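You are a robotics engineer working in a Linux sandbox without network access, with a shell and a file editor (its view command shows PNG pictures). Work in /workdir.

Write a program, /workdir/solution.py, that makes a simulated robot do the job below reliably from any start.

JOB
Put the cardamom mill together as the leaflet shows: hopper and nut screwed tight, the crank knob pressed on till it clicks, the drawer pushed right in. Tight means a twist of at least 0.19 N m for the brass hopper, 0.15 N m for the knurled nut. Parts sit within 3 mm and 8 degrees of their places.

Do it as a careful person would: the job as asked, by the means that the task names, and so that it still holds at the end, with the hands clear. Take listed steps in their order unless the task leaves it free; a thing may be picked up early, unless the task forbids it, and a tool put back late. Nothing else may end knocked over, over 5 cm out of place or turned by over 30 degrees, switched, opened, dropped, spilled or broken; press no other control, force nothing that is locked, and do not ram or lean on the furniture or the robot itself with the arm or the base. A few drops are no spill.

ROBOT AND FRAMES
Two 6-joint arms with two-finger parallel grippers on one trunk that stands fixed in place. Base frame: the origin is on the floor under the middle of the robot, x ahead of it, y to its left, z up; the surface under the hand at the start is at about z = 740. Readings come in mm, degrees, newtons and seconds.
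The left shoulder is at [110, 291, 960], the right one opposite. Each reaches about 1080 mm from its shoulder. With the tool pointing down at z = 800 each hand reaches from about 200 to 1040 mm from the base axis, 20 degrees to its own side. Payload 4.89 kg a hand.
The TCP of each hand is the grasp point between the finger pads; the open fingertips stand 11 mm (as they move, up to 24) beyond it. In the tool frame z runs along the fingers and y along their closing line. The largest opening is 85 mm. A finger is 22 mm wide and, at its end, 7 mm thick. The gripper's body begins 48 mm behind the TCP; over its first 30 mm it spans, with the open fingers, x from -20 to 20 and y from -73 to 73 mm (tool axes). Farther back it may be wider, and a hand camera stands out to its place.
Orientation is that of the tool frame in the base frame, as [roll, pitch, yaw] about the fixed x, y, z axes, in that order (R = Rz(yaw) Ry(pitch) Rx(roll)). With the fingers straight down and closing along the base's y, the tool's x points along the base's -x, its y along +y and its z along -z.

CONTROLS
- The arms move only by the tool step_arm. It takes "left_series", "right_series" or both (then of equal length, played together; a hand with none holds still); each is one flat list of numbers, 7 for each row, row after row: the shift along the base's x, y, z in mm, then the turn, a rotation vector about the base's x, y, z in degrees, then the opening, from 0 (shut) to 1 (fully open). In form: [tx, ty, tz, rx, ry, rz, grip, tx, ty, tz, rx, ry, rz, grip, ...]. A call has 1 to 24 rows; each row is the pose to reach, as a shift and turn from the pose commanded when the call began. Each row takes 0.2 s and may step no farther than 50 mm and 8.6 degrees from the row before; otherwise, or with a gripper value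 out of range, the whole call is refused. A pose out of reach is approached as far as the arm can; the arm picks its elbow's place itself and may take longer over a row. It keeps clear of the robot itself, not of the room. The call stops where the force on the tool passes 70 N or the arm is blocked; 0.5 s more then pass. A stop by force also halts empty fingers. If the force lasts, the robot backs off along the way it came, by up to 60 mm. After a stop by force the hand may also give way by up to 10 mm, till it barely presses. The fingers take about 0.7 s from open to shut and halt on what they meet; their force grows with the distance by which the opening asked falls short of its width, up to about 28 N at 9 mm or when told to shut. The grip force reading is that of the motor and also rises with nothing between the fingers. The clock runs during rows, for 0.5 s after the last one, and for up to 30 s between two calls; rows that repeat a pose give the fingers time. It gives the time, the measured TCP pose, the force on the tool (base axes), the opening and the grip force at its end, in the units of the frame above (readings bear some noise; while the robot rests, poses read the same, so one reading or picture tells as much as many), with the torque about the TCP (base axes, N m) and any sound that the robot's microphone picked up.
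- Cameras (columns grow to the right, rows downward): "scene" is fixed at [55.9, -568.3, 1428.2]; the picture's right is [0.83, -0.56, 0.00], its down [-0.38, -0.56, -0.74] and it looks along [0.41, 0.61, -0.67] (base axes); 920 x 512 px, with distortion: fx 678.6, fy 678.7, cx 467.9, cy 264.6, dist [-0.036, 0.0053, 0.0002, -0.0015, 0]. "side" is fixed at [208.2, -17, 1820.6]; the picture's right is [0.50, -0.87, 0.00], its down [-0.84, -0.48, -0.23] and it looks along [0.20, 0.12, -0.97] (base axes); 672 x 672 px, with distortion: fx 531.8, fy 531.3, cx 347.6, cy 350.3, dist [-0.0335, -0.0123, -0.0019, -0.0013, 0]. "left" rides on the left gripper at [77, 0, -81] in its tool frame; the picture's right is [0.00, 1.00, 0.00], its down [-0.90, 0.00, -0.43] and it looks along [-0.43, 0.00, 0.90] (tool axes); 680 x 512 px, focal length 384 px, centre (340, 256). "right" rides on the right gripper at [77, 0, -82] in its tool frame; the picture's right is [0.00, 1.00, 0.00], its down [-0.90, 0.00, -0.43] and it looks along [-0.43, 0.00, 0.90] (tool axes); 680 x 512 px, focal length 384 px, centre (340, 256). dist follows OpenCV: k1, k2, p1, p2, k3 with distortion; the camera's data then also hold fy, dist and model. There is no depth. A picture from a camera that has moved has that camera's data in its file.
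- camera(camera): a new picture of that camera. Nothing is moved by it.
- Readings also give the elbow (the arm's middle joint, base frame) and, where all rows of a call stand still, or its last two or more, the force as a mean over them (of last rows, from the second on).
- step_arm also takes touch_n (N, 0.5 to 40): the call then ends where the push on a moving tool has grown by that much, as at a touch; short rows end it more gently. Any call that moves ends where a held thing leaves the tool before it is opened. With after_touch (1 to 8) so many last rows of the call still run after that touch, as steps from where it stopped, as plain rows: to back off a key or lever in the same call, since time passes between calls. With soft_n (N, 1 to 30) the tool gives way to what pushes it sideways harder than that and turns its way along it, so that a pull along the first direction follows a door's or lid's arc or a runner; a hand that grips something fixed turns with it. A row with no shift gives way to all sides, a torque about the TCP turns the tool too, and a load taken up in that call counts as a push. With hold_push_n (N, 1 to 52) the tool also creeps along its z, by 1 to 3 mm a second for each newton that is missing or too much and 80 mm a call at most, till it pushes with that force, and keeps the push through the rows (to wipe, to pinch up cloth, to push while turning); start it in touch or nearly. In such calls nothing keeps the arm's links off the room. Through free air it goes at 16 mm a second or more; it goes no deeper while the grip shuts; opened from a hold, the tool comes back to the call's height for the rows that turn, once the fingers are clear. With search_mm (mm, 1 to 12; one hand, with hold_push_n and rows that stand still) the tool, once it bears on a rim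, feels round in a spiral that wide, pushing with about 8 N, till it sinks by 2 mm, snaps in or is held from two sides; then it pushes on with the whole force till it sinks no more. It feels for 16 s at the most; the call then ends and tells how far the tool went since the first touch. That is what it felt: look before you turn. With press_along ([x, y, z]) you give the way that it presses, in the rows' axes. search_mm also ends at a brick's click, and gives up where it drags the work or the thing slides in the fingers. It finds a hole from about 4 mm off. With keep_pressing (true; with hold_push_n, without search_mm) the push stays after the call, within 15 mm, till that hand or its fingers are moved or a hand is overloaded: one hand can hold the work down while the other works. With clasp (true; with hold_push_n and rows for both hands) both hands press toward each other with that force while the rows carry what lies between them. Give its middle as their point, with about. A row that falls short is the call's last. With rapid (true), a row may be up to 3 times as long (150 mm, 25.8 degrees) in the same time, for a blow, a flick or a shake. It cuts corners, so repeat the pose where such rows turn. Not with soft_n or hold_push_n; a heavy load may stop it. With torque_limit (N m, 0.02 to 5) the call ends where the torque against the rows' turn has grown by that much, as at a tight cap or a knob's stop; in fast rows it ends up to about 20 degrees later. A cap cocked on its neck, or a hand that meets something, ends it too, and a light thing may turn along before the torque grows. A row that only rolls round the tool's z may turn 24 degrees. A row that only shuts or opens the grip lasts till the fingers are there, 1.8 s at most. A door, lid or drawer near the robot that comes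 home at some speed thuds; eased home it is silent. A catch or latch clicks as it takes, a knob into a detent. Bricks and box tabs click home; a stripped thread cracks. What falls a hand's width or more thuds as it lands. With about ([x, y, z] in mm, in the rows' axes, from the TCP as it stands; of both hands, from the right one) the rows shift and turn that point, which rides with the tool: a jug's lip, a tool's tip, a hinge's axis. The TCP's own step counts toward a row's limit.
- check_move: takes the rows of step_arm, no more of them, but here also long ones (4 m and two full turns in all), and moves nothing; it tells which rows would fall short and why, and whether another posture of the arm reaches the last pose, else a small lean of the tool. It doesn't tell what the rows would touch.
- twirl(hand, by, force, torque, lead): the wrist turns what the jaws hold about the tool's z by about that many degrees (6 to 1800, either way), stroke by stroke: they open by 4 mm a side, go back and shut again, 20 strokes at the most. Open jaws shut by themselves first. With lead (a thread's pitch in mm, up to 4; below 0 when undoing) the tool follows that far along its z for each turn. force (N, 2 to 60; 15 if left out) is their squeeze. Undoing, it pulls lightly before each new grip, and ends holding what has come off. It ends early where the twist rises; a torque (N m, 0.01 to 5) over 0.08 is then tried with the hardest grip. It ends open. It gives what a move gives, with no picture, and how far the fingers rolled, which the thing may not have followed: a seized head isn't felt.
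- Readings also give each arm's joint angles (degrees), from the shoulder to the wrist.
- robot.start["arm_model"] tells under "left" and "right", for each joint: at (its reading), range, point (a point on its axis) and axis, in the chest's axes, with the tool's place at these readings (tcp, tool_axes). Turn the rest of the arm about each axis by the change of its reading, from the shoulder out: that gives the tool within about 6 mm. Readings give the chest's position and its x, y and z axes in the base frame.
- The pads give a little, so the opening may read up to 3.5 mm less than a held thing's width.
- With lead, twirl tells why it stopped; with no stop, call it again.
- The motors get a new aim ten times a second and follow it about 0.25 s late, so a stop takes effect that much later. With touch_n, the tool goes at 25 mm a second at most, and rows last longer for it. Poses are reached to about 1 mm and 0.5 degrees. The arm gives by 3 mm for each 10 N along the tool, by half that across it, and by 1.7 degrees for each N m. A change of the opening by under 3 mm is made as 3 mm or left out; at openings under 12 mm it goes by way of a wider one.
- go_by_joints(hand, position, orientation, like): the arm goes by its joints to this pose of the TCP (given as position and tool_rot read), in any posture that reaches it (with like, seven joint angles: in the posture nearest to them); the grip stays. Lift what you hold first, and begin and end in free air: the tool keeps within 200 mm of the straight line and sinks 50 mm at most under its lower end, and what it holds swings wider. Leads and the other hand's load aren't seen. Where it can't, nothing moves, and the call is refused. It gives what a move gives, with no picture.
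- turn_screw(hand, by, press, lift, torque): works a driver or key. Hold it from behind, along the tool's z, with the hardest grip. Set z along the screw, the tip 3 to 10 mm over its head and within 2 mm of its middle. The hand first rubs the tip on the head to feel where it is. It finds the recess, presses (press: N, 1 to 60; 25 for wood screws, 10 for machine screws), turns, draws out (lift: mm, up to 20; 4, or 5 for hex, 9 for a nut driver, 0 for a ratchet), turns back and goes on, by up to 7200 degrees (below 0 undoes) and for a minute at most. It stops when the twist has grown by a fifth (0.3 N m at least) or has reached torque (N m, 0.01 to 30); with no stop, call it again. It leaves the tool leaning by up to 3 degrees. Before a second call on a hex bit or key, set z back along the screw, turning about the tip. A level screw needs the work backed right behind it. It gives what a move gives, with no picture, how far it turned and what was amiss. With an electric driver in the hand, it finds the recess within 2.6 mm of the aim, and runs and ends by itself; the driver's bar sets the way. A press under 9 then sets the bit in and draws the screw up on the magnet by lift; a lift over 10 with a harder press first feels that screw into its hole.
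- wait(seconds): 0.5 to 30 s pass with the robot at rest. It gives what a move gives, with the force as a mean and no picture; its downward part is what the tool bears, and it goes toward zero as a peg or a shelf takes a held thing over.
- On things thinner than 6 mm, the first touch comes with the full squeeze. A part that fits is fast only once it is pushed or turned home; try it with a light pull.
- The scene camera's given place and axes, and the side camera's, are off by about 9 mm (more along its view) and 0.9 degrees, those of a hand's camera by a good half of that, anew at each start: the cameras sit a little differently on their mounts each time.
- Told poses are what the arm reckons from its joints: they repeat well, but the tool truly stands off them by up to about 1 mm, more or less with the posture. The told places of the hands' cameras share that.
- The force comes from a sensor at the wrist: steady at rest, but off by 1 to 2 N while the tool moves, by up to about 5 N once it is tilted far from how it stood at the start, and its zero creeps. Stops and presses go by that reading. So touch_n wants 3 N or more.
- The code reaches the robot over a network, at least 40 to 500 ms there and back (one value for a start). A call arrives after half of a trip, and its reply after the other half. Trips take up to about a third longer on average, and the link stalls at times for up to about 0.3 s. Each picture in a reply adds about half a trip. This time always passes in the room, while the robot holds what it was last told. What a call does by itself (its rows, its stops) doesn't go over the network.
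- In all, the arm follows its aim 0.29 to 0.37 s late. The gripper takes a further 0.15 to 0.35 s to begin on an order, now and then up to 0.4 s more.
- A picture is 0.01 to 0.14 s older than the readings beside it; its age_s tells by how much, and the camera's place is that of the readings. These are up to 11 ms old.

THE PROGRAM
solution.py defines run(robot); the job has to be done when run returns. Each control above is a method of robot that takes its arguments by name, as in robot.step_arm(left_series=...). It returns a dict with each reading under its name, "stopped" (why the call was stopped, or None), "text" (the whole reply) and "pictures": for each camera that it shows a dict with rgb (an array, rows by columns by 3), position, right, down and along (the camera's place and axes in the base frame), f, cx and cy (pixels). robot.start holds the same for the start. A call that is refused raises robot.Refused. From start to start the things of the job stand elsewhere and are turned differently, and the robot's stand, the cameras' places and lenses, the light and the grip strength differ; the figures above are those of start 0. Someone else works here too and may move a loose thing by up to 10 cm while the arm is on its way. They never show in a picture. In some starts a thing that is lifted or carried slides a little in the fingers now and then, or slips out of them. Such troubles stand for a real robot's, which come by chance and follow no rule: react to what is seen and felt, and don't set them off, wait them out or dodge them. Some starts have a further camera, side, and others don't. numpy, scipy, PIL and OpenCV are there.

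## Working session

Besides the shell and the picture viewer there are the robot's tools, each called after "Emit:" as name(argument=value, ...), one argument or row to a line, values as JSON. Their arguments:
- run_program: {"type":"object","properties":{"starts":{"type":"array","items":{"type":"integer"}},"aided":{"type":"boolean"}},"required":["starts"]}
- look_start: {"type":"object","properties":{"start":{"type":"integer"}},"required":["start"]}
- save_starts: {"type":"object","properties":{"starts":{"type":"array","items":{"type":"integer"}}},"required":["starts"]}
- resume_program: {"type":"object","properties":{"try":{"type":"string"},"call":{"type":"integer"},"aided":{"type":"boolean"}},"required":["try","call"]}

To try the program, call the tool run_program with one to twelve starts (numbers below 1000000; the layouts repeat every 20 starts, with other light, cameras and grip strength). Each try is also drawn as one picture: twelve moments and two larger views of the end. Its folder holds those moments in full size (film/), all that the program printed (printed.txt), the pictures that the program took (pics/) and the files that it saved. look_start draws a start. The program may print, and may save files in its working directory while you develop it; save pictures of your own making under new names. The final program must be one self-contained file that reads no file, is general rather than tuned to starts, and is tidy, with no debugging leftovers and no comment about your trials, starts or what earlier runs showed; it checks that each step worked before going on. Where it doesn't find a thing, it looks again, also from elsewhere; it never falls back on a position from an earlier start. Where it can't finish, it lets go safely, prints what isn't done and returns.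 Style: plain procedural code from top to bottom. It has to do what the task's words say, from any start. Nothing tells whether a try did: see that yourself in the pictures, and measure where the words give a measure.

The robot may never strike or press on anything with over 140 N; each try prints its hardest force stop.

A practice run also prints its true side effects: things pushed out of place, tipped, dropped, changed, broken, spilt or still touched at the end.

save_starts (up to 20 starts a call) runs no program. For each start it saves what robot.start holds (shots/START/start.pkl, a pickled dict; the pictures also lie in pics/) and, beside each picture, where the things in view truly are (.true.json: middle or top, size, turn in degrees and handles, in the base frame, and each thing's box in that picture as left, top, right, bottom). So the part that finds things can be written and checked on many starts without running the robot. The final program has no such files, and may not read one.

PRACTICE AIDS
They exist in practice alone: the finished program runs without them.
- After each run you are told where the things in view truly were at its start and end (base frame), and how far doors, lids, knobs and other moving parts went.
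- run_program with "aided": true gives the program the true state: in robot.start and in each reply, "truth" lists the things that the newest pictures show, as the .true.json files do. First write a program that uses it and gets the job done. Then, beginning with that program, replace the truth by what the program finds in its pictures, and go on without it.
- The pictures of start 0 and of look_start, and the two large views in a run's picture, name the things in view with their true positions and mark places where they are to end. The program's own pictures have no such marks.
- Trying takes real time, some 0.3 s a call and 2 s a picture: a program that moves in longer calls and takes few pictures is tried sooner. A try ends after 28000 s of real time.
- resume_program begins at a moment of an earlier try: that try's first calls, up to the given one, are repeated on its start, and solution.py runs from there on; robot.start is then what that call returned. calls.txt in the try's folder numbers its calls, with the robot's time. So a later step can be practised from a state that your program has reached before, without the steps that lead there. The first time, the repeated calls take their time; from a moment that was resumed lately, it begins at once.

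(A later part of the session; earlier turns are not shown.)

```bash
cd /workdir && sed -n 298,504p src/i_job.py
```

```text
def set_down(hand, goal):
    name, held = state["held"][hand]
    travel(hand, shift(0, 0, 35) @ goal @ inv(held))
    feel(hand, shift(0, 0, -3) @ goal @ inv(held), touch=4)
    places[name] = release(hand)
    move(hand, state["aim"][hand] @ BACK)


def nudges(name):
    """Options (see easiest) for the shut fingertips to push a loose part a little way toward a free spot.
    A drawer on its side, or a disc on its rim, they push over onto its bottom."""
    pose, heights = places[name], height_map(all_but(name))
    corners, middle = apply(pose, SHAPES[name]["corners"]), apply(pose, SHAPES[name]["middle"])
    low, high = corners[:, 2].min(), corners[:, 2].max()
    tipping = abs(pose[2, 0]) > 0.7 if name == "drawer" else name in DISCS and 70 < tilt(pose) < 110
    if tipping:
        yaws, levels = [heading(-pose[:3, 2]) + angle for angle in (0, 180)[:1 + (name in ALIKE_OVER)]], [high - 8]
    else:
        yaws = [heading(spot - middle) + aside for aside in (0, 20, -20, 40, -40) for spot in free_spots(name, middle)]
        levels = [level for level in (low + 2.5, low + 12) if level < high - 1]
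    for yaw, level, angle in itertools.product(yaws, levels, (0, 180, 90, 270)):
        way, (along, across, _) = rot(Z * yaw) @ X, ((corners - middle) @ rot(Z * yaw)).T
        touch = np.r_[middle[:2], level + finger_reach(0)] + way * along[abs(across) < 11].min(initial=0)
        if tipping or min(above(heights, corners + way * far).min() for far in (15, 30, 45)) > -3:
            yield [pointing(touch + way * far, yaw + angle) for far in (-19, 5, 30)]


def nudge(name):
    """Pushes a part that no hand can take, if there is room for that."""
    stage(name + ' nudge')  # DEV
    hand, poses = easiest(list(nudges(name)), [0], all_but(name))
    if hand:
        use(hand)
        set_grip(hand, 0)
        travel(hand, shift(0, 0, 40) @ poses[0])
        feel(hand, *poses, step=5, touch=6)
        log('nudged', (tool(hand) - poses[-1])[:3, 3], force(hand))  # DEV
        move(hand, shift(0, 0, 40) @ state["aim"][hand])


def fetch(name):
    """Takes the part in a grip that suits the mill, setting it down another way first if need be. Gives hand and seat."""
    for _ in range(4):
        need(name)
        stage(name + ' pick')  # DEV
        route = choose_route(name)
        if route:
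            use(route[0])
            views = study(route[0], places[name] @ route[1]["pose"])
            confirm(name, views, True)
            route = choose_route(name)
        if not route:
            # The first time it may only have been seen wrongly, so it is just looked for anew.
            if name in state["stuck"]:
                nudge(name)
            state["stuck"].add(name)
            del places[name]
            raise Trouble(f"there is no way to take the {name} as it lies")
        hand, grip, goal, direct = route
        log('route', name, hand, direct, 'pick', to_numbers(hand, places[name] @ grip['pose']), 'place', to_numbers(hand, goal @ grip['pose']), grip['cost'])  # DEV
        use(hand)
        take(hand, name, grip, views)
        if direct:
            return hand, goal
        set_down(hand, goal)
    raise Trouble(f"the {name} won't lie so that it can be mounted")


def let_go():
    """Sets down what a hand holds, on a free spot or else where it came from, and takes the hands out of the way."""
    for hand in HANDS[::-1]:
        if hand in state["held"]:
            name, (grip, origin) = state["held"][hand][0], state["taken"]
            goals = [goal for rest in (0, LYING.get(name, 0))
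                     for goal in resting(name, rest, origin[:3, 3])(hand, grip, room(places))]
            cost, goal = min(goals, key=lambda goal: goal[0], default=(np.inf, None))
            set_down(hand, goal if cost < np.inf else origin)
        elif opening(hand) > state["grip"][hand] + 3:
            set_grip(hand, opening(hand) + SPARE)
        park(hand)


# ---------------------------------------------------------------- putting parts on

SIDEWAYS = [(0, 0, 0), (1, 0, 0), (-1, 0, 0), (0, 1, 0), (0, -1, 0), (1, 1, 0), (-1, -1, 0), (1, -1, 0), (-1, 1, 0)]
TWISTS = [(0, 0, angle) for angle in (6, -6, 12, -12, 19, -19, 26)] + SIDEWAYS[1:5]


def lower(hand, name, seat, mouth, spread):
    """Lowers the held part from over the mouth to its seat, trying to the sides where it sticks.
    Tells whether it got there."""
    grip, top = inv(state["held"][hand][1]), entry(name, seat)
    drop = min(fall(name, seat @ grip, state["taken"][0]["width"], room(places)), MOST_FALL.get(name, 0))
    goal = seat[2, 3] + SHORT.get(name, 0) + drop
    floor, enough = goal if drop else goal - 4, goal + LEEWAY.get(name, 3)

    def at(height, offset):
        way = np.clip((top - 6 - height) / 15, 0, 1)
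        return frame([*(mouth + way * (seat[:2, 3] - mouth) + offset[:2]), height], rot(Z * offset[2]) @ seat[:3, :3]) @ grip

    def sink(height, offset):
        """Goes down to a touch, and on from there for as long as the part gives way."""
        for touch in (3, 6, 6, 6):
            feel(hand, *(at(z, offset) for z in np.arange(height - 1, floor, -2.4)), at(floor, offset), touch=touch)
            before, height = height, (tool(hand) @ inv(grip))[2, 3]
            log('peck', name, offset, touch, 'z %.1f' % (height - places["cabinet"][2, 3]), 'goal %.1f' % (goal - places["cabinet"][2, 3]), 'F', force(hand), 'lat', (tool(hand) - at(height, offset))[:2, 3])  # DEV
            if height < min(enough, goal + 3) or touch > 3 and height > before - 0.8:
                break
            offset = offset + (tool(hand) - at(height, offset))[:3, 3] * [1, 1, 0]
        return height

    level, base, offset, tries = top, np.zeros(3), np.zeros(3), [*np.multiply(SIDEWAYS, spread), (0, 0, 0)]
    while tries:
        last, offset = offset, base + tries.pop(0)
        move(hand, at(level + 8, last), at(level + 8, offset), at(level + 3, offset), step=10)
        reached = sink(level + 1, offset)
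        if reached < enough:
            return True
        if reached < level - 3:
            keyed = abs(reached - places["cabinet"][2, 3] - KEYS.get(name, 0)) < 3
            level, base, tries = reached, offset, [*(TWISTS if keyed else SIDEWAYS[1:]), (0, 0, 0)]
    if reached < min(top - 20, seat[2, 3] + MOST_FALL.get(name, 0)):
        return True
    move(hand, at(level + 8, offset), at(top + 14, offset), step=10)
    return False


def slide_in(hand, spread):
    """Starts the held drawer into its opening. Tells whether it went in."""
    cabinet, grip = places["cabinet"], inv(state["held"][hand][1])
    for x, z, _ in SIDEWAYS[:7]:
        start, end = (cabinet @ shift(x * spread, 0, z) @ place @ grip for place in LANE)
        move(hand, shift(0, 0, 4) @ start, start, step=10)
        feel(hand, end, touch=6)
        reached = (inv(cabinet) @ tool(hand) @ inv(grip))[:3, 3]
        log('slide', reached, 'F', force(hand))  # DEV
        if reached[1] > -64:
            return True
        move(hand, start, step=10)
    return False


def put_on(name):
    """Brings the part to the mill and lowers or slides it into place; the hand still holds it then."""
    hand, seat = fetch(name)
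    stage(name + ' put')  # DEV
    for spread in (1, 2, 1.5):
        travel(hand, hover(name, seat, inv(state["held"][hand][1])))
        views = [look(hand)]
        refit_held(hand, views[0])
        if name == "knob":
            find_crank(views)
        else:
            refit_cabinet(views)
        if name not in ("shaft", "knob", "drawer"):
            shaft = find_shaft(views)
        seat = max(seats(name), key=lambda other: other[:3, 0] @ seat[:3, 0])
        if name == "shaft":  # it may have rolled in the fingers, and any turn will do
            seat[:3, :3] = rot(Z * heading((tool(hand) @ state["held"][hand][1])[:3, 0]))
        if name == "knob":
            mouth = apply(places["crank"], [70, 0, 23.5])[:2]
        elif name in ("shaft", "hopper", "drawer"):
            mouth = seat[:2, 3].copy()
        else:
            mouth = apply(shaft, Z * 129.5)[:2]
        if name in ("crank", "washer", "nut"):
            seat[:2, 3] = apply(shaft, Z * (SEATS[name] - SEATS["shaft"]))[:2]
        state["fast"].discard(name)
        went = slide_in(hand, spread) if name == "drawer" else lower(hand, name, seat, mouth, spread)
        if went:
            pose = tool(hand) @ state["held"][hand][1]
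            places[name] = frame((pose if name == "drawer" else seat)[:3, 3], rot(Z * heading(pose[:3, 0])))
            mounted[name] = inv(places["cabinet"]) @ places[name]
            return
    state["doubt"] = True
    raise Trouble(f"the {name} won't go on")


def view_mill():
    """Looks from both sides at where the hand has just worked."""
    views = study(state["hand"], state["aim"][state["hand"]])
    refit_cabinet(views)
    return views


def inspect(name):
    """Tells whether the part on the mill is on its seat. If it has to be taken again, it no longer counts as mounted."""
    stage(name + ' inspect')  # DEV
    views = view_mill()
    if name in ("crank", "nut", "knob"):
        find_crank(views)
    cabinet, pose = places["cabinet"], places[name]
    seat, way = frame([*pose[:2, 3], cabinet[2, 3] + SEATS[name]], pose[:3, :3]), Z
    starts, most, slack = [seat], entry(name, seat) - seat[2, 3] + 3, (1, 1, 2, 2, 2, 5)
    if name == "drawer":
        seat, way = cabinet @ SHUT, -cabinet[:3, 1]
        starts, most, slack = [seat], 64, (2, 2, 0.5, 1, 1, 2)
    elif name == "shaft":
        starts = [find_shaft(views)]
    elif name in ("washer", "nut"):
        starts = [shift(2 * x, 2 * y) @ seat for x, y, _ in SIDEWAYS[:5]]
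    poses = [frame(way * far) @ start for start in starts for far in np.arange(0, most, 3.5)]
    pose, score = scan(name, poses, views, slack=slack, others=neighbours(name, pose))
    far = (pose - seat)[:3, 3] @ way
    log('inspect', name, ps(inv(cabinet) @ pose), 'far %.1f score %.2f' % (far, score))  # DEV
```

```bash
cd /workdir && cat src/d_fit.py src/e_arm.py src/c_models.py
```

```text
# ---------------------------------------------------------------- fitting a shape to pictures

def project(view, points):
    p = apply(inv(view["camera"]), points)
    return p[..., :2] / np.maximum(p[..., 2:], 1.0) * view["f"] + view["centre"]


def sample(image, pixels):
    pixels = pixels.astype(np.float32)
    return cv2.remap(image, pixels[..., 0], pixels[..., 1], cv2.INTER_CUBIC, borderMode=cv2.BORDER_REPLICATE)


def in_sight(view, points, others=()):
    """Which points lie in the picture and are hidden neither by the fingers nor by the other things."""
    height, width = view["open"].shape
    u, v = project(view, points).T
    ok = (u > 4) & (u < width - 5) & (v > 4) & (v < height - 5)
    ok[ok] = view["open"][v[ok].astype(int), u[ok].astype(int)]
    for model, pose in others:
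        ok[ok] = ~hidden(model, pose, points[ok], view["camera"][:3, 3])
    return ok


def visible_edges(model, pose, view, others=()):
    eye = view["camera"][:3, 3]
    points, tangents = outline_points(model, apply(inv(pose), eye))
    world = apply(pose, points)
    ok = abs((unit(eye - world) * (tangents @ pose[:3, :3].T)).sum(1)) < 0.97
    ok[ok] = in_sight(view, world[ok], [(model, pose), *others])
    return points[ok], tangents[ok]


def nearest_edges(view, points, tangents, spread):
    """For each point: the edge's normal in the picture, the way to the best edge along it, and its clarity."""
    pixels = project(view, points)
    along = unit(project(view, points + 0.1 * tangents) - pixels)
    normal = along @ [[0, 1], [-1, 0]]
    steps = np.arange(-np.ceil(2 * spread + 1), np.ceil(2 * spread + 1) + 0.1, 0.5)
    line = pixels[:, None] + normal[:, None] * steps[:, None]
    strips = [sample(view["image"], line + k * along[:, None]) for k in (-2, -1, 0, 1, 2)]
    mean = sum(strips) / 5
    light = 2 * np.sqrt(np.maximum(mean.mean((1, 2)), 0) + 6)[:, None]
    slope = norm(mean[:, 2:] - mean[:, :-2]) / light
    lengthwise = norm(strips[4] + strips[3] - strips[1] - strips[0])[:, 2:-2] / 6 / light
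    left, middle, right = slope[:, :-2], slope[:, 1:-1], slope[:, 2:]
    offset = steps[2:-2] + np.clip(0.25 * (left - right) / np.minimum(left - 2 * middle + right, -1e-9), -0.25, 0.25)
    clarity = middle ** 2 / (middle ** 2 + (2 * lengthwise) ** 2 + view["grain"] ** 2)
    merit = ((middle >= left) & (middle > right)) * clarity * middle ** 0.4 * np.exp(-0.5 * (offset / spread) ** 2)
    best = np.arange(len(points)), merit.argmax(1)
    return normal, offset[best], clarity[best] * (merit[best] > 0)


def fit(model, pose, views, slack=(5, 5, 5, 10, 10, 10), spreads=(4, 3, 2, 1.5, 1, 1, 0.8, 0.8), others=(),
        prior=None, pivot=None):
    """Moves the model until its edges lie on those in the views. Slack is how far (mm, degrees) it may
    be from the prior pose. Gives the pose and the share of its visible edges that the views confirm."""
    prior = pose if prior is None else prior
    pivot = model["middle"] if pivot is None else pivot
    stiffness = 1 / np.array(slack, float) ** 2
    score, edges = 0.0, []
    for k, spread in enumerate(spreads):
        if k % 4 == 0:
            edges = [(view, *visible_edges(model, pose, view, others)) for view in views]
            edges = [e for e in edges if len(e[1]) > 5]
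        if not edges:
            return pose, 0.0
        middle = apply(pose, pivot)
        rows, misses, clarities = [], [], []
        for view, points, tangents in edges:
            world = apply(pose, points)
            normal, offset, clarity = nearest_edges(view, world, tangents @ pose[:3, :3].T, spread)
            p = apply(inv(view["camera"]), world)
            pull = np.c_[normal, -(normal * p[:, :2]).sum(1) / p[:, 2]] * (view["f"] / p[:, 2:])
            pull = pull @ view["camera"][:3, :3].T
            rows.append(np.c_[pull, np.radians(np.cross(world - middle, pull))])
            misses.append(offset)
            clarities.append(clarity)
        J, miss, clarity = np.vstack(rows), np.concatenate(misses), np.concatenate(clarities)
        drift = np.r_[middle - apply(prior, pivot), rotvec(pose[:3, :3] @ prior[:3, :3].T)]
        step = np.zeros(6)
        for _ in range(3):
            weight = clarity / (1 + ((miss - J @ step) / spread) ** 2) ** 2 / (spread ** 2 + 1)
            step = np.linalg.solve(J.T @ (J * weight[:, None]) + np.diag(stiffness + 1e-3),
                                   J.T @ (weight * miss) - stiffness * drift)
        pose = frame(middle + step[:3], rot(step[3:])) @ frame(-middle) @ pose
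        score = float(np.mean(clarity * np.exp(-0.5 * ((miss - J @ step) / 0.7) ** 2)))
    return pose, score


def best_fit(model, poses, views, **options):
    return max((fit(model, pose, views, **options) for pose in poses), key=lambda result: result[1])


def finger_reach(opening):
    """How far the fingertips stand beyond the TCP at this opening."""
    return float(np.interp(opening, [0, 20, 40, 60, 72, 85], [24, 23.6, 22, 18.6, 15.6, 11]))


def past_fingers(mount, f, centre, size, opening):
    """The pixels of a hand's camera that the gripper leaves open."""
    mask = np.ones(size, np.uint8)
    view = dict(camera=mount, f=f, centre=centre)
    tip, gap = finger_reach(opening), opening / 2
    for sign in (1, -1):
        for y0, y1, z0, z1, half in ((-0.5, 9, tip - 39, tip + 0.7, 11.7), (6, 15, tip - 39, tip - 6, 9),
                                     (2, 34, tip - 62, tip - 34, 15), (-gap, 0, -75, -55, 20)):
            corners = [(x, sign * (gap + y), z) for x in (-half, half) for y in (y0, y1) for z in (z0, z1)]
            cv2.fillConvexPoly(mask, cv2.convexHull(np.round(project(view, corners)).astype(np.int32)), 0)
    return mask


def make_view(picture, hand, tool_pose, opening):
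    image = cv2.GaussianBlur(picture["rgb"].astype(np.float32), (0, 0), 0.6)
    centre, mount = np.array([picture["cx"], picture["cy"]]) - 0.5, state["mount"][hand]
    return dict(picture=picture, image=image, f=picture["f"], centre=centre, tool=tool_pose, camera=tool_pose @ mount,
                grain=2.5 * float(np.median(norm(np.diff(np.sqrt(image[::3] + 6), axis=1)))), grey=state["grey"].get(hand),
                open=past_fingers(mount, picture["f"], centre, image.shape[:2], opening))
# ---------------------------------------------------------------- the arms

HANDS = ("right", "left")
SIDE = {"left": 1, "right": -1}
state = {}
places = {}   # the pose of each thing that has been found
mounted = {}  # the parts on the mill, with their poses in the cabinet's frame


class Trouble(Exception):
    """A step did not work out."""


def call(control, **arguments):
    reply = getattr(state["robot"], control)(**arguments)
    state["now"].update(reply)
    if any(line.startswith("heard") and ("snap" in line or "click" in line) for line in reply["text"].splitlines()):
        state["fast"].add("knob")
    dev_call(control, arguments, reply)  # DEV
    return reply


def tool(hand):
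    now = state["now"]
    return frame(now[hand + "_position"], Rotation.from_euler("xyz", now[hand + "_tool_rot"], degrees=True).as_matrix())


def opening(hand):
    return float(state["now"][hand + "_opening"])


def force(hand):
    return np.array(state["now"][hand + "_contact_force"], float)


def pointing(p, yaw=0.0, lean=0.0):
    """A tool pose with the fingers down; a lean above 0 takes the camera up and over the TCP."""
    return frame(p, rot(Z * yaw) @ rot(Y * lean) @ DOWN)


def wrist(hand, place, axis):
    """For a TCP and the tool's z: the wrist's middle, the way the arm points, and the second wrist joint's axis."""
    middle = place - 242 * axis
    way = (middle - [60, 420 * SIDE[hand], 0]) * [1, 1, 0]
    ahead = rot(Z * SIDE[hand] * np.degrees(np.arcsin(min(1, 134 / norm(way))))) @ unit(way)
    return middle, ahead, unit(np.cross(axis, np.cross(Z, ahead)))


def to_numbers(hand, pose):
    """A tool pose as place, swing from the vertical and roll of the last joint: straight lines in these stay in range."""
    across = wrist(hand, pose[:3, 3], pose[:3, 2])[2]
    return np.r_[pose[:3, 3], swing(-Z, pose[:3, 2])[:2], heading(-across @ pose[:3, :3])]


def to_pose(hand, numbers):
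    axis = rot([numbers[3], numbers[4], 0]) @ -Z
    across = wrist(hand, numbers[:3], axis)[2]
    return frame(numbers[:3], np.c_[-across, np.cross(across, axis), axis] @ rot(Z * -numbers[5]))


def path(hand, start, goals, step=46.0, degrees=7.5):
    poses, a = [], to_numbers(hand, start)
    for goal in goals:
        b = to_numbers(hand, goal)
        fine = [to_pose(hand, a + (b - a) * k / 8) for k in range(9)]
        turned = max(norm(rotvec(p[:3, :3] @ q[:3, :3].T)) for p, q in zip(fine, fine[1:])) * 8
        n = int(max(1, np.ceil(norm((b - a)[:3]) / step), np.ceil(turned / degrees)))
        poses += [to_pose(hand, a + (b - a) * k / n) for k in range(1, n + 1)]
        a = b
    return poses


def series(hand, poses):
    """The poses as rows. A turn is counted on past a half turn, so that it keeps its sense."""
    aim, rows, turned = state["aim"][hand], [], np.zeros(3)
    for pose in poses:
        vector = rotvec(pose[:3, :3] @ aim[:3, :3].T)
        turned = min((vector + k * unit(vector) for k in (0, -360, 360)), key=lambda other: norm(other - turned))
        rows += [*(pose[:3, 3] - aim[:3, 3]), *turned, state["grip"][hand] / 85]
    return {hand + "_series": [float(number) for number in rows]}


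def play(hand, poses, **options):
    """Runs through the poses and tells whether it was stopped. state["aim"] keeps the commanded pose."""
    for first in range(0, len(poses), 24):
        part = poses[first:first + 24]
        stopped = call("step_arm", **series(hand, part), **options)["stopped"]
        state["aim"][hand] = tool(hand) if stopped or "hold_push_n" in options else part[-1]
        if hand in state["held"] and ("left the tool" in (stopped or "") or opening(hand) < 3):
            raise Trouble(f"the {state['held'].pop(hand)[0]} slipped out")
        if "blocked" in (stopped or ""):
            state["barred"].append((hand, tool(hand)))
            raise Trouble(f"the {hand} arm met something")
        if stopped:
            return True
    return False


def move(hand, *goals, step=46.0, degrees=7.5):
    """A move through free air, made good once if it ends off its last goal."""
    for _ in range(2):
        poses = path(hand, state["aim"][hand], goals, step, degrees)
        stopped = play(hand, poses + poses[-1:] * 2)
        state["aim"][hand], goals = tool(hand), goals[-1:]
        miss = norm((tool(hand) - goals[0])[:3, 3])
        if stopped or miss < 1.5:
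            break
    if stopped or miss > 4:
        state["barred"].append((hand, goals[0]))
        raise Trouble(f"the {hand} arm was held up")


def feel(hand, *goals, step=2.5, touch=3):
    """A slow move that ends at a touch; tells whether there was one."""
    poses = path(hand, state["aim"][hand], goals, step)
    return play(hand, poses + poses[-1:] * 2, touch_n=touch)


def set_grip(hand, width):
    width = float(np.clip(width, 0, 85))
    if width != state["grip"][hand]:
        state["grip"][hand] = width
        play(hand, [state["aim"][hand]])


def look(hand):
    picture = state["robot"].camera(camera=hand)["pictures"][hand]
    view = make_view(picture, hand, tool(hand), opening(hand))
    dev_saw(hand, picture, view)  # DEV
    return view
def tube(inner, outer, low, high, place=np.eye(4)):
    return lathe([(inner, low), (outer, low), (outer, high), (inner, high)], place)


def peg(radius, low, high, place=np.eye(4)):
    return lathe([(0, low), (radius, low), (radius, high - 0.8), (radius - 0.8, high), (0, high)], place)


# Each thing in its own frame: the origin is under its axis or middle, and z is up as it stands on the mill.
SHAPES = {
    "cabinet": shape([box(-65, 65, -75, 75, 0, 12), box(-46, 46, -45, 45, 12, 51), box(-50, 50, -50, 50, 51, 76),
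                      box(-29, 29, -60, 36, 12, 51, hole=True), tube(20.3, 24.3, 76, 86),
                      box(-26, 26, -4.5, 4.5, 76, 88, hole=True), dict(tube(0, 4.3, 50, 77), hole=True)], 3),
    "shaft": shape([tube(0, 4, 0, 18), hexagon(10, 18, 103.6), box(-3.5, 3.5, -3.5, 3.5, 103.6, 114.6),
                    peg(2.9, 114.6, 129.5)], 1.2),
    "cone burr": shape([lathe([(0, 0), (13.2, 0), (13.2, 3.7), (9.85, 14.7), (9.85, 26), (0, 26)]),
                        hexagon(10.5, -1, 27, hole=True)], 1),
    "ring burr": shape([tube(14.5, 19.4, 0, 22), box(18, 23.8, -3, 3, 0, 22), box(-23.8, -18, -3, 3, 0, 22)]),
    "hopper": shape([lathe([(25.4, 0), (29.1, 0), (29.1, 20), (28.4, 22), (28.4, 57.9), (25.4, 57.2), (25.4, 26.5),
                            (16.3, 26.5), (16.3, 22), (25.4, 22)])], 2),
    "bearing ring": shape([lathe([(21, 0), (24.5, 0), (24.5, 6.2), (28.5, 6.2), (28.5, 14), (21, 14)]),
                           tube(6.25, 10, 0, 14), box(9, 23, -3, 3, 4.5, 14), box(-23, -9, -3, 3, 4.5, 14)], 2),
    "lid": shape([lathe([(6.5, 0), (28.4, 0), (28.4, 10), (7.7, 10), (6.5, 8.8)])], 2),
    "crank": shape([box(-9.9, 9.9, -9.9, 9.9, 0, 11.8), box(9.9, 77.8, -6.7, 6.7, 0.3, 5.7), peg(3.5, 5.7, 23.5, shift(70)),
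                    box(-3.7, 3.7, -3.7, 3.7, -1, 13, hole=True)]),
    "washer": shape([tube(3.8, 10.9, 0, 4)], 1),
    "nut": shape([lathe([(3.4, 0), (9, 0), (9, 5), (12.8, 5), (12.8, 15), (4, 15), (3.4, 14.4)])], 1),
    "knob": shape([lathe([(3.5, 0), (11.2, 0), (11.2, 19), (13.75, 24.9), (13.75, 29.7), (12.5, 32), (9.5, 33.7), (0, 33.7),
                          (0, 20), (3.5, 20)])], 1.2),
    "drawer": shape([box(-28, 28, -40, 40, 0, 35), box(-24, 24, -36.2, 36.2, 4, 36, hole=True),
                     lathe([(0, 0), (5, 0), (5, 9.2), (7.8, 9.2), (7.8, 18), (0, 18)],
                           shift(0, -40, 20) @ turn(X, 90))], 2.5),
    "draining board": shape([box(-85, 85, -150, 150, 0, 10), box(-46.5, -38.5, -60, -20, 10, 18),
                             box(20.5, 64.5, -111.5, -103.5, 10, 18), box(20.5, 64.5, -61.5, -53.5, 10, 18),
                             tube(6.5, 13.5, 10, 27, shift(-42.5, 110))], 4),
    "bamboo board": shape([box(-95, 95, -150, 150, 0, 10)], 4),
}
```

```bash
cd /workdir && cat src/h_plan.py
```

```text
# ---------------------------------------------------------------- keeping clear and choosing grips

ANY = range(0, 360, 15)
# The ways to hold each part, the best first: its width, the place (x, y), the fingertips' heights and the hand's turns.
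HOLDS = {
    "shaft": [(10, (0, 0), heights, range(30, 390, 60)) for heights in ((74, 79), (66,), (50, 35, 20))],
    "cone burr": [(19.7, (0, 0), (15.5, 18), ANY)],
    "ring burr": [(38.8, (0, 0), (12, 15), (0, 180, 20, 200, 160, 340)), (47.6, (0, 0), (12, 15), (90, 270))],
    "hopper": [(56.8, (0, 0), (46, 49), ANY)],
    "bearing ring": [(57, (0, 0), (8, 10), ANY)],
    "lid": [(56.8, (0, 0), (2, 4, 6), ANY)],
    "crank": [(19.8, (0, 0), (2, 4, 7), (0, 180)), (19.8, (0, 0), (7,), (90, 270)), (13.4, (30, 0), (1.5,), (0, 180)),
              (7, (70, 0), (11, 14), ANY)],
    "washer": [(21.8, (0, 0), (height,), ANY) for height in (-1, 1)],
    "nut": [(25.6, (0, 0), (4, 7), ANY)],
    "knob": [(28, (0, 0), (18, 21), ANY)],
    "drawer": [(56, (0, -26), (12, 18), (90, 270)), (56, (0, 10), (12, 18), (90, 270))],
}
# The hand's greatest lean at the mill; how far a part may slide home by itself; its tilt when it lies on its side.
MOST_LEAN = {"shaft": 80, "cone burr": 30, "ring burr": 40, "hopper": 0, "nut": 0, "washer": 10, "knob": 60, "drawer": 40}
MOST_FALL = {"cone burr": 80, "ring burr": 32, "lid": 10, "washer": 11}
LYING = {"cone burr": 99, "knob": 83, "ring burr": 90, "hopper": 90, "bearing ring": 90, "nut": 90, "crank": 90,
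         "shaft": 90, "drawer": 90}
# How much wider than a part the fingers open, and from how far back they come to it.
SPARE = 16
BACK = shift(0, 0, -45)


def block(xs, ys, zs, gap):
    """Points all over the faces of a box."""
    points = np.stack(np.meshgrid(*(np.linspace(a, b, int((b - a) / gap) + 2) for a, b in (xs, ys, zs))), -1)
    outer = np.ones(points.shape[:3], bool)
    outer[1:-1, 1:-1, 1:-1] = False
    return points[outer]


@functools.cache
def hand_points(width):
    """Points on the fingers, and on the rest of the hand with its camera."""
    tip, gap = finger_reach(width), width / 2
    finger = np.vstack([block((-11, 11), (gap, gap + 7), (tip - 38, tip), 5),
                        block((-8, 8), (gap + 7, gap + 14), (tip - 39, tip - 7), 7),
                        block((-15, 15), (gap + 2, gap + 34), (tip - 62, tip - 34), 7)])
    body = [block((-20, 20), (-73, 73), (-78, -48), 11), block((-38, 38), (-45, 45), (-142, -78), 11),
            block((61, 93), (-16, 16), (-97, -65), 11), block((38, 85), (-16, 16), (-110, -95), 11)]
    return np.vstack([finger, finger * [1, -1, 1]]), np.vstack(body)


def room(things):
    """Height maps of the things, each grown by so many mm."""
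    heights = height_map(things)
    forms = {2: cv2.MORPH_ELLIPSE, 8: cv2.MORPH_ELLIPSE, 16: cv2.MORPH_ELLIPSE, 50: cv2.MORPH_RECT}
    return {margin: cv2.dilate(heights, cv2.getStructuringElement(form, (margin + 1,) * 2))
            for margin, form in forms.items()}


def clearance(pose, width, maps, margins=(2, 8)):
    fingers, body = hand_points(width)
    return min(above(maps[margins[0]], apply(pose, fingers)).min(), above(maps[margins[1]], apply(pose, body)).min() - 3)


def arm_points(hand, pose):
    """Points under the wrist's joints and the forearm, and the first wrist joint's place ahead of and above the shoulder."""
    middle, ahead, across = wrist(hand, pose[:3, 3], pose[:3, 2])
    first = middle - 100 * across
    end = first + SIDE[hand] * 127 * np.cross(Z, ahead)
    points = np.array([middle, first, (first + end) / 2, end, end - 80 * ahead, end - 160 * ahead])
    points[:, 2] -= 60, 65, 80, 100, 55, 10
    return points, (first - [60, 420 * SIDE[hand], 0]) @ ahead, first[2] - 960, ahead


def barred(hand, pose):
    """Whether the hand has already been unable to get to a pose like this one."""
    return any(other == hand and norm((failed - pose)[:3, 3]) < 50 and abs(failed - pose)[:3, :3].max() < 0.3
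               for other, failed in state["barred"])


def strain(hand, poses, widths, maps):
    """How awkward the hardest of these poses is for the hand; infinite if it can't take one of them."""
    worst = 0.0
    for pose in poses:
        free = min(clearance(pose, width, maps) for width in widths)
        if free < 0 or barred(hand, pose):
            return np.inf
        points, out, up, ahead = arm_points(hand, pose)
        # The shares used of the arm's fold, its reach, the last joint's roll and the wrist's sideways bend.
        used = np.array([150 / max(out, 1), np.hypot(out, up) / 800, to_numbers(hand, pose)[5] / 165,
                         pose[:3, 2] @ np.cross(Z, ahead) / 0.92])
        if abs(used).max() > 1 or above(maps[50], points).min() < 0 or abs(points[:, 1]).max() > state["breadth"]:
            return np.inf
        tight = 0.8 * (clearance(pose, widths[-1], maps, (8, 16)) < 0) + max(0, 2 - free) / 4
        across = max(0, -SIDE[hand] * pose[1, 3]) / 220 + (320 / norm(points[0, :2] - [60, -420 * SIDE[hand]])) ** 8
        worst = max(worst, 7 * (1 + pose[2, 2]) + (used ** 8).sum() + tight + across)
    return worst + 0.3 * (hand != state["hand"])


def easiest(options, widths, things, hands=HANDS):
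    """Of the options, each a list of poses, the hand and the one that suit best; earlier ones are preferred."""
    maps = room(things)
    ways = [(strain(hand, poses, widths, maps) + k / len(options), hand, poses)
            for k, poses in enumerate(options) for hand in hands]
    cost, hand, poses = min(ways, key=lambda way: way[0], default=(np.inf, None, None))
    return (hand, poses) if cost < np.inf else (None, None)


def grips(name, pose, most_lean, holds=None):
    """The ways to take the part, each with its cost, width, turn, lean and the tool's pose in the part's frame."""
    up, top = pose[2, :3], SHAPES[name]["hulls"][0][:, 2].max()
    for i, (width, (x, y), heights, turns) in enumerate(HOLDS[name][:holds]):
        if 45 < tilt(pose) < 135 and name in (*ROUND, "shaft"):
            turns = heading(up), heading(up) + 180
        elif turns is ANY:
            turns = np.add(ANY, heading(up))
        for angle, lean in itertools.product(turns, range(-170, 190, 10)):
            plumb = np.degrees(np.arctan2(up @ rot(Z * angle)[:, 0], up[2]))
            if abs(lean) > most_lean or abs(wrap(lean - plumb)) > 60:
                continue
            sine, cosine = abs(np.sin(np.radians(lean))), abs(np.cos(np.radians(lean)))
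            # How far the fingertips go past the part's axis; at least their corners have to get there.
            depths = [depth for depth in (5, 2, 0, -2)[:1 if sine < 0.6 else 4 if name == "shaft" else 3]
                      if depth * sine ** 2 + 11 * cosine > 1.8]
            for (j, height), (k, beyond) in itertools.product(enumerate(heights), enumerate(depths)):
                height = height + 11 * sine ** 2
                height = top - height if abs(lean) > 90 and name != "shaft" else height
                place = pointing([x, y, height], angle, lean) @ shift(0, 0, beyond * sine - finger_reach(width))
                yield dict(cost=i + 0.25 * j + 0.6 * k, width=width, angle=angle, lean=lean, pose=place)


def routes(name, pose, ways, goals, hands=HANDS):
    """How to bring the part to a goal in one of these grips, the easiest first, as (cost, hand, grip, goal).
    goals(hand, grip, maps) gives the goals with their costs."""
    maps, picks, found = room(all_but(name)), [], []
    for grip, hand in itertools.product(ways, hands):
        at, width = pose @ grip["pose"], grip["width"]
        for wide, more in ((width + SPARE, 0), (width + SPARE / 2, 2)):
            cost = grip["cost"] + more + strain(hand, [at, at @ BACK], (width, wide), maps)
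            if cost < np.inf:
                picks.append((cost, hand, dict(grip, wide=wide)))
                break
    for cost, hand, grip in sorted(picks, key=lambda pick: pick[0]):
        if (found and cost > found[0][0]) or len(found) > 600:
            break
        found += [(cost + more, hand, grip, goal) for more, goal in goals(hand, grip, maps) if more < np.inf]
        found.sort(key=lambda route: route[0])
    return found


def free_spots(name, near):
    """Flat, free places among the furniture, the nearest first."""
    heights, area = height_map(all_but(name)), np.zeros(SIZE, np.uint8)
    around = np.ones((int(min(SHAPES[name]["reach"], 40)) // 2 * 2 + 13,) * 2)
    corners = np.vstack([apply(places[thing], SHAPES[thing]["corners"]) for thing in FURNITURE if thing in places])
    cv2.fillConvexPoly(area, cv2.convexHull(cells(np.vstack([corners + 70 * Y, corners - 70 * Y]))), 1)
    flat = cv2.dilate(heights, around) == cv2.erode(heights, around)
    rows, columns = np.nonzero(flat & (heights < TABLE + 11) & (cv2.erode(area, around) > 0))
    points, spots = np.c_[CORNER + CELL * np.c_[columns, rows], heights[rows, columns]], []
    while len(points) and len(spots) < 8:
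        spots.append(points[norm(points - near).argmin()])
        points = points[norm(points - spots[-1]) > 70]
    return spots


def resting(name, rest, near):
    """Goals (see routes) at which the part comes to rest at this tilt, out of the way."""
    spots = free_spots(name, near)
    if name == "shaft" and rest == 0:
        spots = [(places["draining board"] @ SOCKET)[:3, 3]] if "draining board" in places else []

    def goals(hand, grip, maps):
        lying = laid(name, rot(Y * -rest * np.sign(grip["lean"])) @ rot(Z * -grip["angle"]))
        if name == "drawer" and lying[2, 1] > 0.5:  # it can't stand on its knob
            return
        for spot, yaw in itertools.product(spots, range(0, 360, 30)):
            goal, width = frame(spot, rot(Z * yaw)) @ lying, grip["width"]
            if above(maps[16], apply(goal, SHAPES[name]["corners"])).min() > -1:
                cost = strain(hand, [shift(0, 0, 2) @ goal @ grip["pose"]], (width, width + SPARE), maps)
                yield cost + norm(spot - near) / 200, goal
    return goals


def travel(hand, goal):
    """Rises straight up, passes over all that is in the way, and comes straight down to the goal."""
    start, maps, points = state["aim"][hand], room(places), np.vstack(hand_points(round(opening(hand))))
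    if hand in state["held"]:
        name, held = state["held"][hand]
        points = np.vstack([points, apply(held, SHAPES[name]["corners"])])
    gap = 30 if hand in state["held"] else 10  # what is held may slide down in the fingers
    far = hand not in state["held"] and norm((goal - start)[:2, 3]) > 150
    heights = np.maximum(maps[16], TABLE + (215 if state["doubt"] else 150 if far else 65))
    poses, levels = [start.copy(), *path(hand, start, [goal], 15, 2.5)], []
    for pose in poses:
        arm, out, _, ahead = arm_points(hand, pose)
        if pose is not poses[0] and pose is not poses[-1]:
            pose[:3, 3] += ahead * max(0, 150 - out)
        levels.append(pose[2, 3] + max(0, gap - above(heights, apply(pose, points)).min(), -above(maps[50], arm).min()))
    for k, pose in enumerate(poses):
        pose[2, 3] = max(levels[max(0, k - 4):k + 5])
    check = [*poses[::len(poses) // 20 + 1], poses[-1], goal]
    verdict = state["robot"].check_move(**series(hand, check))["text"]
    if "fall short" in verdict:
        log('check', verdict)  # DEV
        state["barred"].append((hand, goal))
        raise Trouble(f"the {hand} arm can't get there")
    rise, sink = ([pose] * (2 if pose[2, 3] > end[2, 3] + 5 else 0) for pose, end in ((poses[0], start), (poses[-1], goal)))
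    move(hand, *rise, *poses[3:-1:3], *sink, goal, step=30 if hand in state["held"] and len(poses) < 4 else 48)


def park(hand):
    rest = pointing([470, 480 * SIDE[hand], 1200])
    if norm((state["aim"][hand] - rest)[:3, 3]) > 10:
        travel(hand, rest)


def use(hand):
    """Gets the other hand out of this one's way."""
    if hand is None:
        raise Trouble("neither hand has room")
    state["hand"] = hand
    park(HANDS[1 - HANDS.index(hand)])
```

```bash
cd /workdir && grep -n "nut put" -A60 runs/034_start175/log.txt | cut -c1-220 | head -90
```

```text
167:[528 v65 c153] == nut put cpu 94
168-[534 v66 c154] held nut | [0.24 0.01 0.19] [-0.08  1.1   0.02] 0.66 | [-0.6  -0.04  1.28] [-0.02  0.69  0.06] 0.68
169-[534 v66 c154] cabinet [503.62  85.08 738.96] yaw -144.3 tilt [ 0.01 -0.05] 0.78 moved [ 0.05 -0.25  0.04]
170-[534 v66 c154] shaft tip [ -1.35  -1.67 185.49] -171.2 0.52
171-[538 v66 c156] peck nut [0. 0. 0.] 3 z 186.6 goal 181.8 F [1.  0.7 0.6] lat [ 0.54 -0.34]
172-[539 v66 c157] peck nut [ 0.54 -0.34  0.  ] 6 z 186.5 goal 181.8 F [0.9 0.4 0.9] lat [-0.1 -0.1]
173-[542 v66 c159] peck nut [1. 0. 0.] 3 z 186.3 goal 181.8 F [1.1 0.8 0.5] lat [ 0.14 -0.14]
174-[544 v66 c160] peck nut [ 1.14 -0.14  0.  ] 6 z 186.2 goal 181.8 F [1.2 1.  0.8] lat [-0.1  0.4]
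175-[547 v66 c162] peck nut [-1.  0.  0.] 3 z 186.5 goal 181.8 F [2.1 0.4 0.3] lat [ 0.14 -0.14]
176-[548 v66 c163] peck nut [-0.86 -0.14  0.  ] 6 z 186.4 goal 181.8 F [1.8 1.  0.9] lat [-0.4 -0.2]
177-[551 v66 c165] peck nut [0. 1. 0.] 3 z 186.2 goal 181.8 F [ 1.9  0.1 -1.8] lat [-0.66 -0.34]
178-[552 v66 c166] peck nut [-0.66  0.66  0.  ] 6 z 186.1 goal 181.8 F [ 1.1 -0.7 -1.5] lat [0.3 0. ]
179-[556 v66 c168] peck nut [ 0. -1.  0.] 3 z 186.3 goal 181.8 F [ 1.   1.8 -1.7] lat [0.54 0.46]
180-[557 v66 c169] peck nut [ 0.54 -0.54  0.  ] 6 z 186.2 goal 181.8 F [ 1.1  1.3 -1.4] lat [-0.3 -0.1]
181-[560 v66 c171] peck nut [1. 1. 0.] 3 z 186.2 goal 181.8 F [1.2 0.6 0.6] lat [ 0.04 -0.24]
182-[562 v66 c172] peck nut [1.04 0.76 0.  ] 6 z 186.2 goal 181.8 F [1.3 0.3 0.6] lat [0.2 0.1]
183-[565 v66 c174] peck nut [-1. -1.  0.] 3 z 186.4 goal 181.8 F [ 1.5  1.2 -1.2] lat [-0.06 -0.04]
184-[566 v66 c175] peck nut [-1.06 -1.04  0.  ] 6 z 186.0 goal 181.8 F [ 2.4  1.5 -1.2] lat [0.7 0.2]
185-[569 v66 c177] peck nut [ 1. -1.  0.] 3 z 186.1 goal 181.8 F [ 1.   1.6 -1.6] lat [-0.16 -0.64]
186-[570 v66 c178] peck nut [ 0.84 -1.64  0.  ] 6 z 186.2 goal 181.8 F [ 1.2  1.3 -1.1] lat [0.  0.1]
187-[573 v66 c180] peck nut [-1.  1.  0.] 3 z 187.6 goal 181.8 F [ 1.7 -0.1 -1.7] lat [ 0.24 -0.24]
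188-[575 v66 c181] peck nut [-0.76  0.76  0.  ] 6 z 186.1 goal 181.8 F [ 1.4  0.2 -1.6] lat [ 0.2 -0.2]
189-[576 v66 c182] peck nut [-0.56  0.56  0.  ] 6 z 185.9 goal 181.8 F [ 1.2  0.2 -1.6] lat [-0.1  0.1]
190-[579 v66 c184] peck nut [0. 0. 0.] 3 z 186.4 goal 181.8 F [ 0.9  0.6 -1.7] lat [-0.36  0.16]
191-[581 v66 c185] peck nut [-0.36  0.16  0.  ] 6 z 186.3 goal 181.8 F [1.1 1.1 1.4] lat [0.2 0.3]
192-[586 v67 c188] held nut | [-0.41 -0.15 -0.01] [ 0.33  2.29 -0.14] 0.46 | [ 6.03 -0.25 -6.94] [ 1.36  7.86 -4.09] 0.70
193-[586 v67 c188] cabinet [499.25  89.6  738.98] yaw -146.4 tilt [ 0.01 -0.05] 0.56 moved [ 0.91 -6.22  0.01]
194-[586 v67 c188] shaft tip [ -0.89  -2.53 185.47] -173.4 0.23
195-[591 v67 c190] TROUBLE nut the right arm was held up
196-[594 v67 c191]    call step_arm stopped in row 13 (right hand): the held thing left the tool; the commanded pose is now the measured one ['heard: thud']
197-[594 v67 c191] TROUBLE nut the nut slipped out
198-[599 v67 c192] == survey cpu 97
199-[646 v79 c208] still draining board 0.58 0.1
200-[646 v79 c208] still bamboo board 0.62 0.2
201-[646 v79 c208] still cabinet 0.21 0.4
202-[646 v79 c208] still drawer 0.61 0.3
203-[646 v79 c208] still knob 0.78 0.4
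204-[646 v79 c208] flips cabinet [1.05 1.07]
205-[646 v79 c208] search cabinet [499.84 118.63 739.33] yaw 34.5 tilt [-0.28 -0.15] 0.61 before 0.18 [0.27 0.14 0.11 0.07 0.06] [ 0.33 -0.15 -0.63]
206-[646 v79 c208] flips nut [0.3  0.13]
207-[646 v79 c208] flips nut [0.39 0.26]
208-[646 v79 c208] other way nut 0.33 0.42 [512.58  10.52 755.01] yaw -103.2 tilt [15.41 52.26]
209-[646 v79 c208] search nut [512.58  10.52 755.01] yaw -103.2 tilt [15.41 52.26] 0.42 before 0.18 [0.06 0.04 0.03] [ 0.25 -0.59 -0.65]
210-[646 v79 c208] == nut pick cpu 113
211-[675 v81 c211] flips nut [0.26 0.2 ]
212-[675 v81 c211] close nut [512.31  10.28 755.63] yaw -101.9 tilt [16.67 52.91] 0.29 unlike 5.0
213-[675 v81 c211] TROUBLE nut the nut isn't where it was
214-[680 v81 c212] == survey cpu 116
215-[726 v93 c227] still draining board 0.60 0.1
216-[726 v93 c227] still bamboo board 0.63 0.3
217-[726 v93 c227] still drawer 0.69 0.6
218-[726 v93 c227] still knob 0.77 0.4
219-[726 v93 c227] still cabinet 0.65 0.6
220-[726 v93 c227] flips nut [0.26 0.16]
221-[726 v93 c227] flips nut [0.32 0.33]
222-[726 v93 c227] other way nut 0.31 0.36 [517.92  28.17 753.07] yaw 71.1 tilt [-18.53 -54.2 ]
223-[726 v93 c227] search nut [517.92  28.17 753.07] yaw 71.1 tilt [-18.53 -54.2 ] 0.36 before 0.18 [0.07 0.   0.  ] [ 0.32 -1.08 -0.94]
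224-[726 v93 c227] TROUBLE nut the nut isn't found
225-[745 v93 c228] == survey cpu 131
226-[791 v105 c243] still draining board 0.58 0.1
227-[791 v105 c243] still bamboo board 0.61 0.3
```

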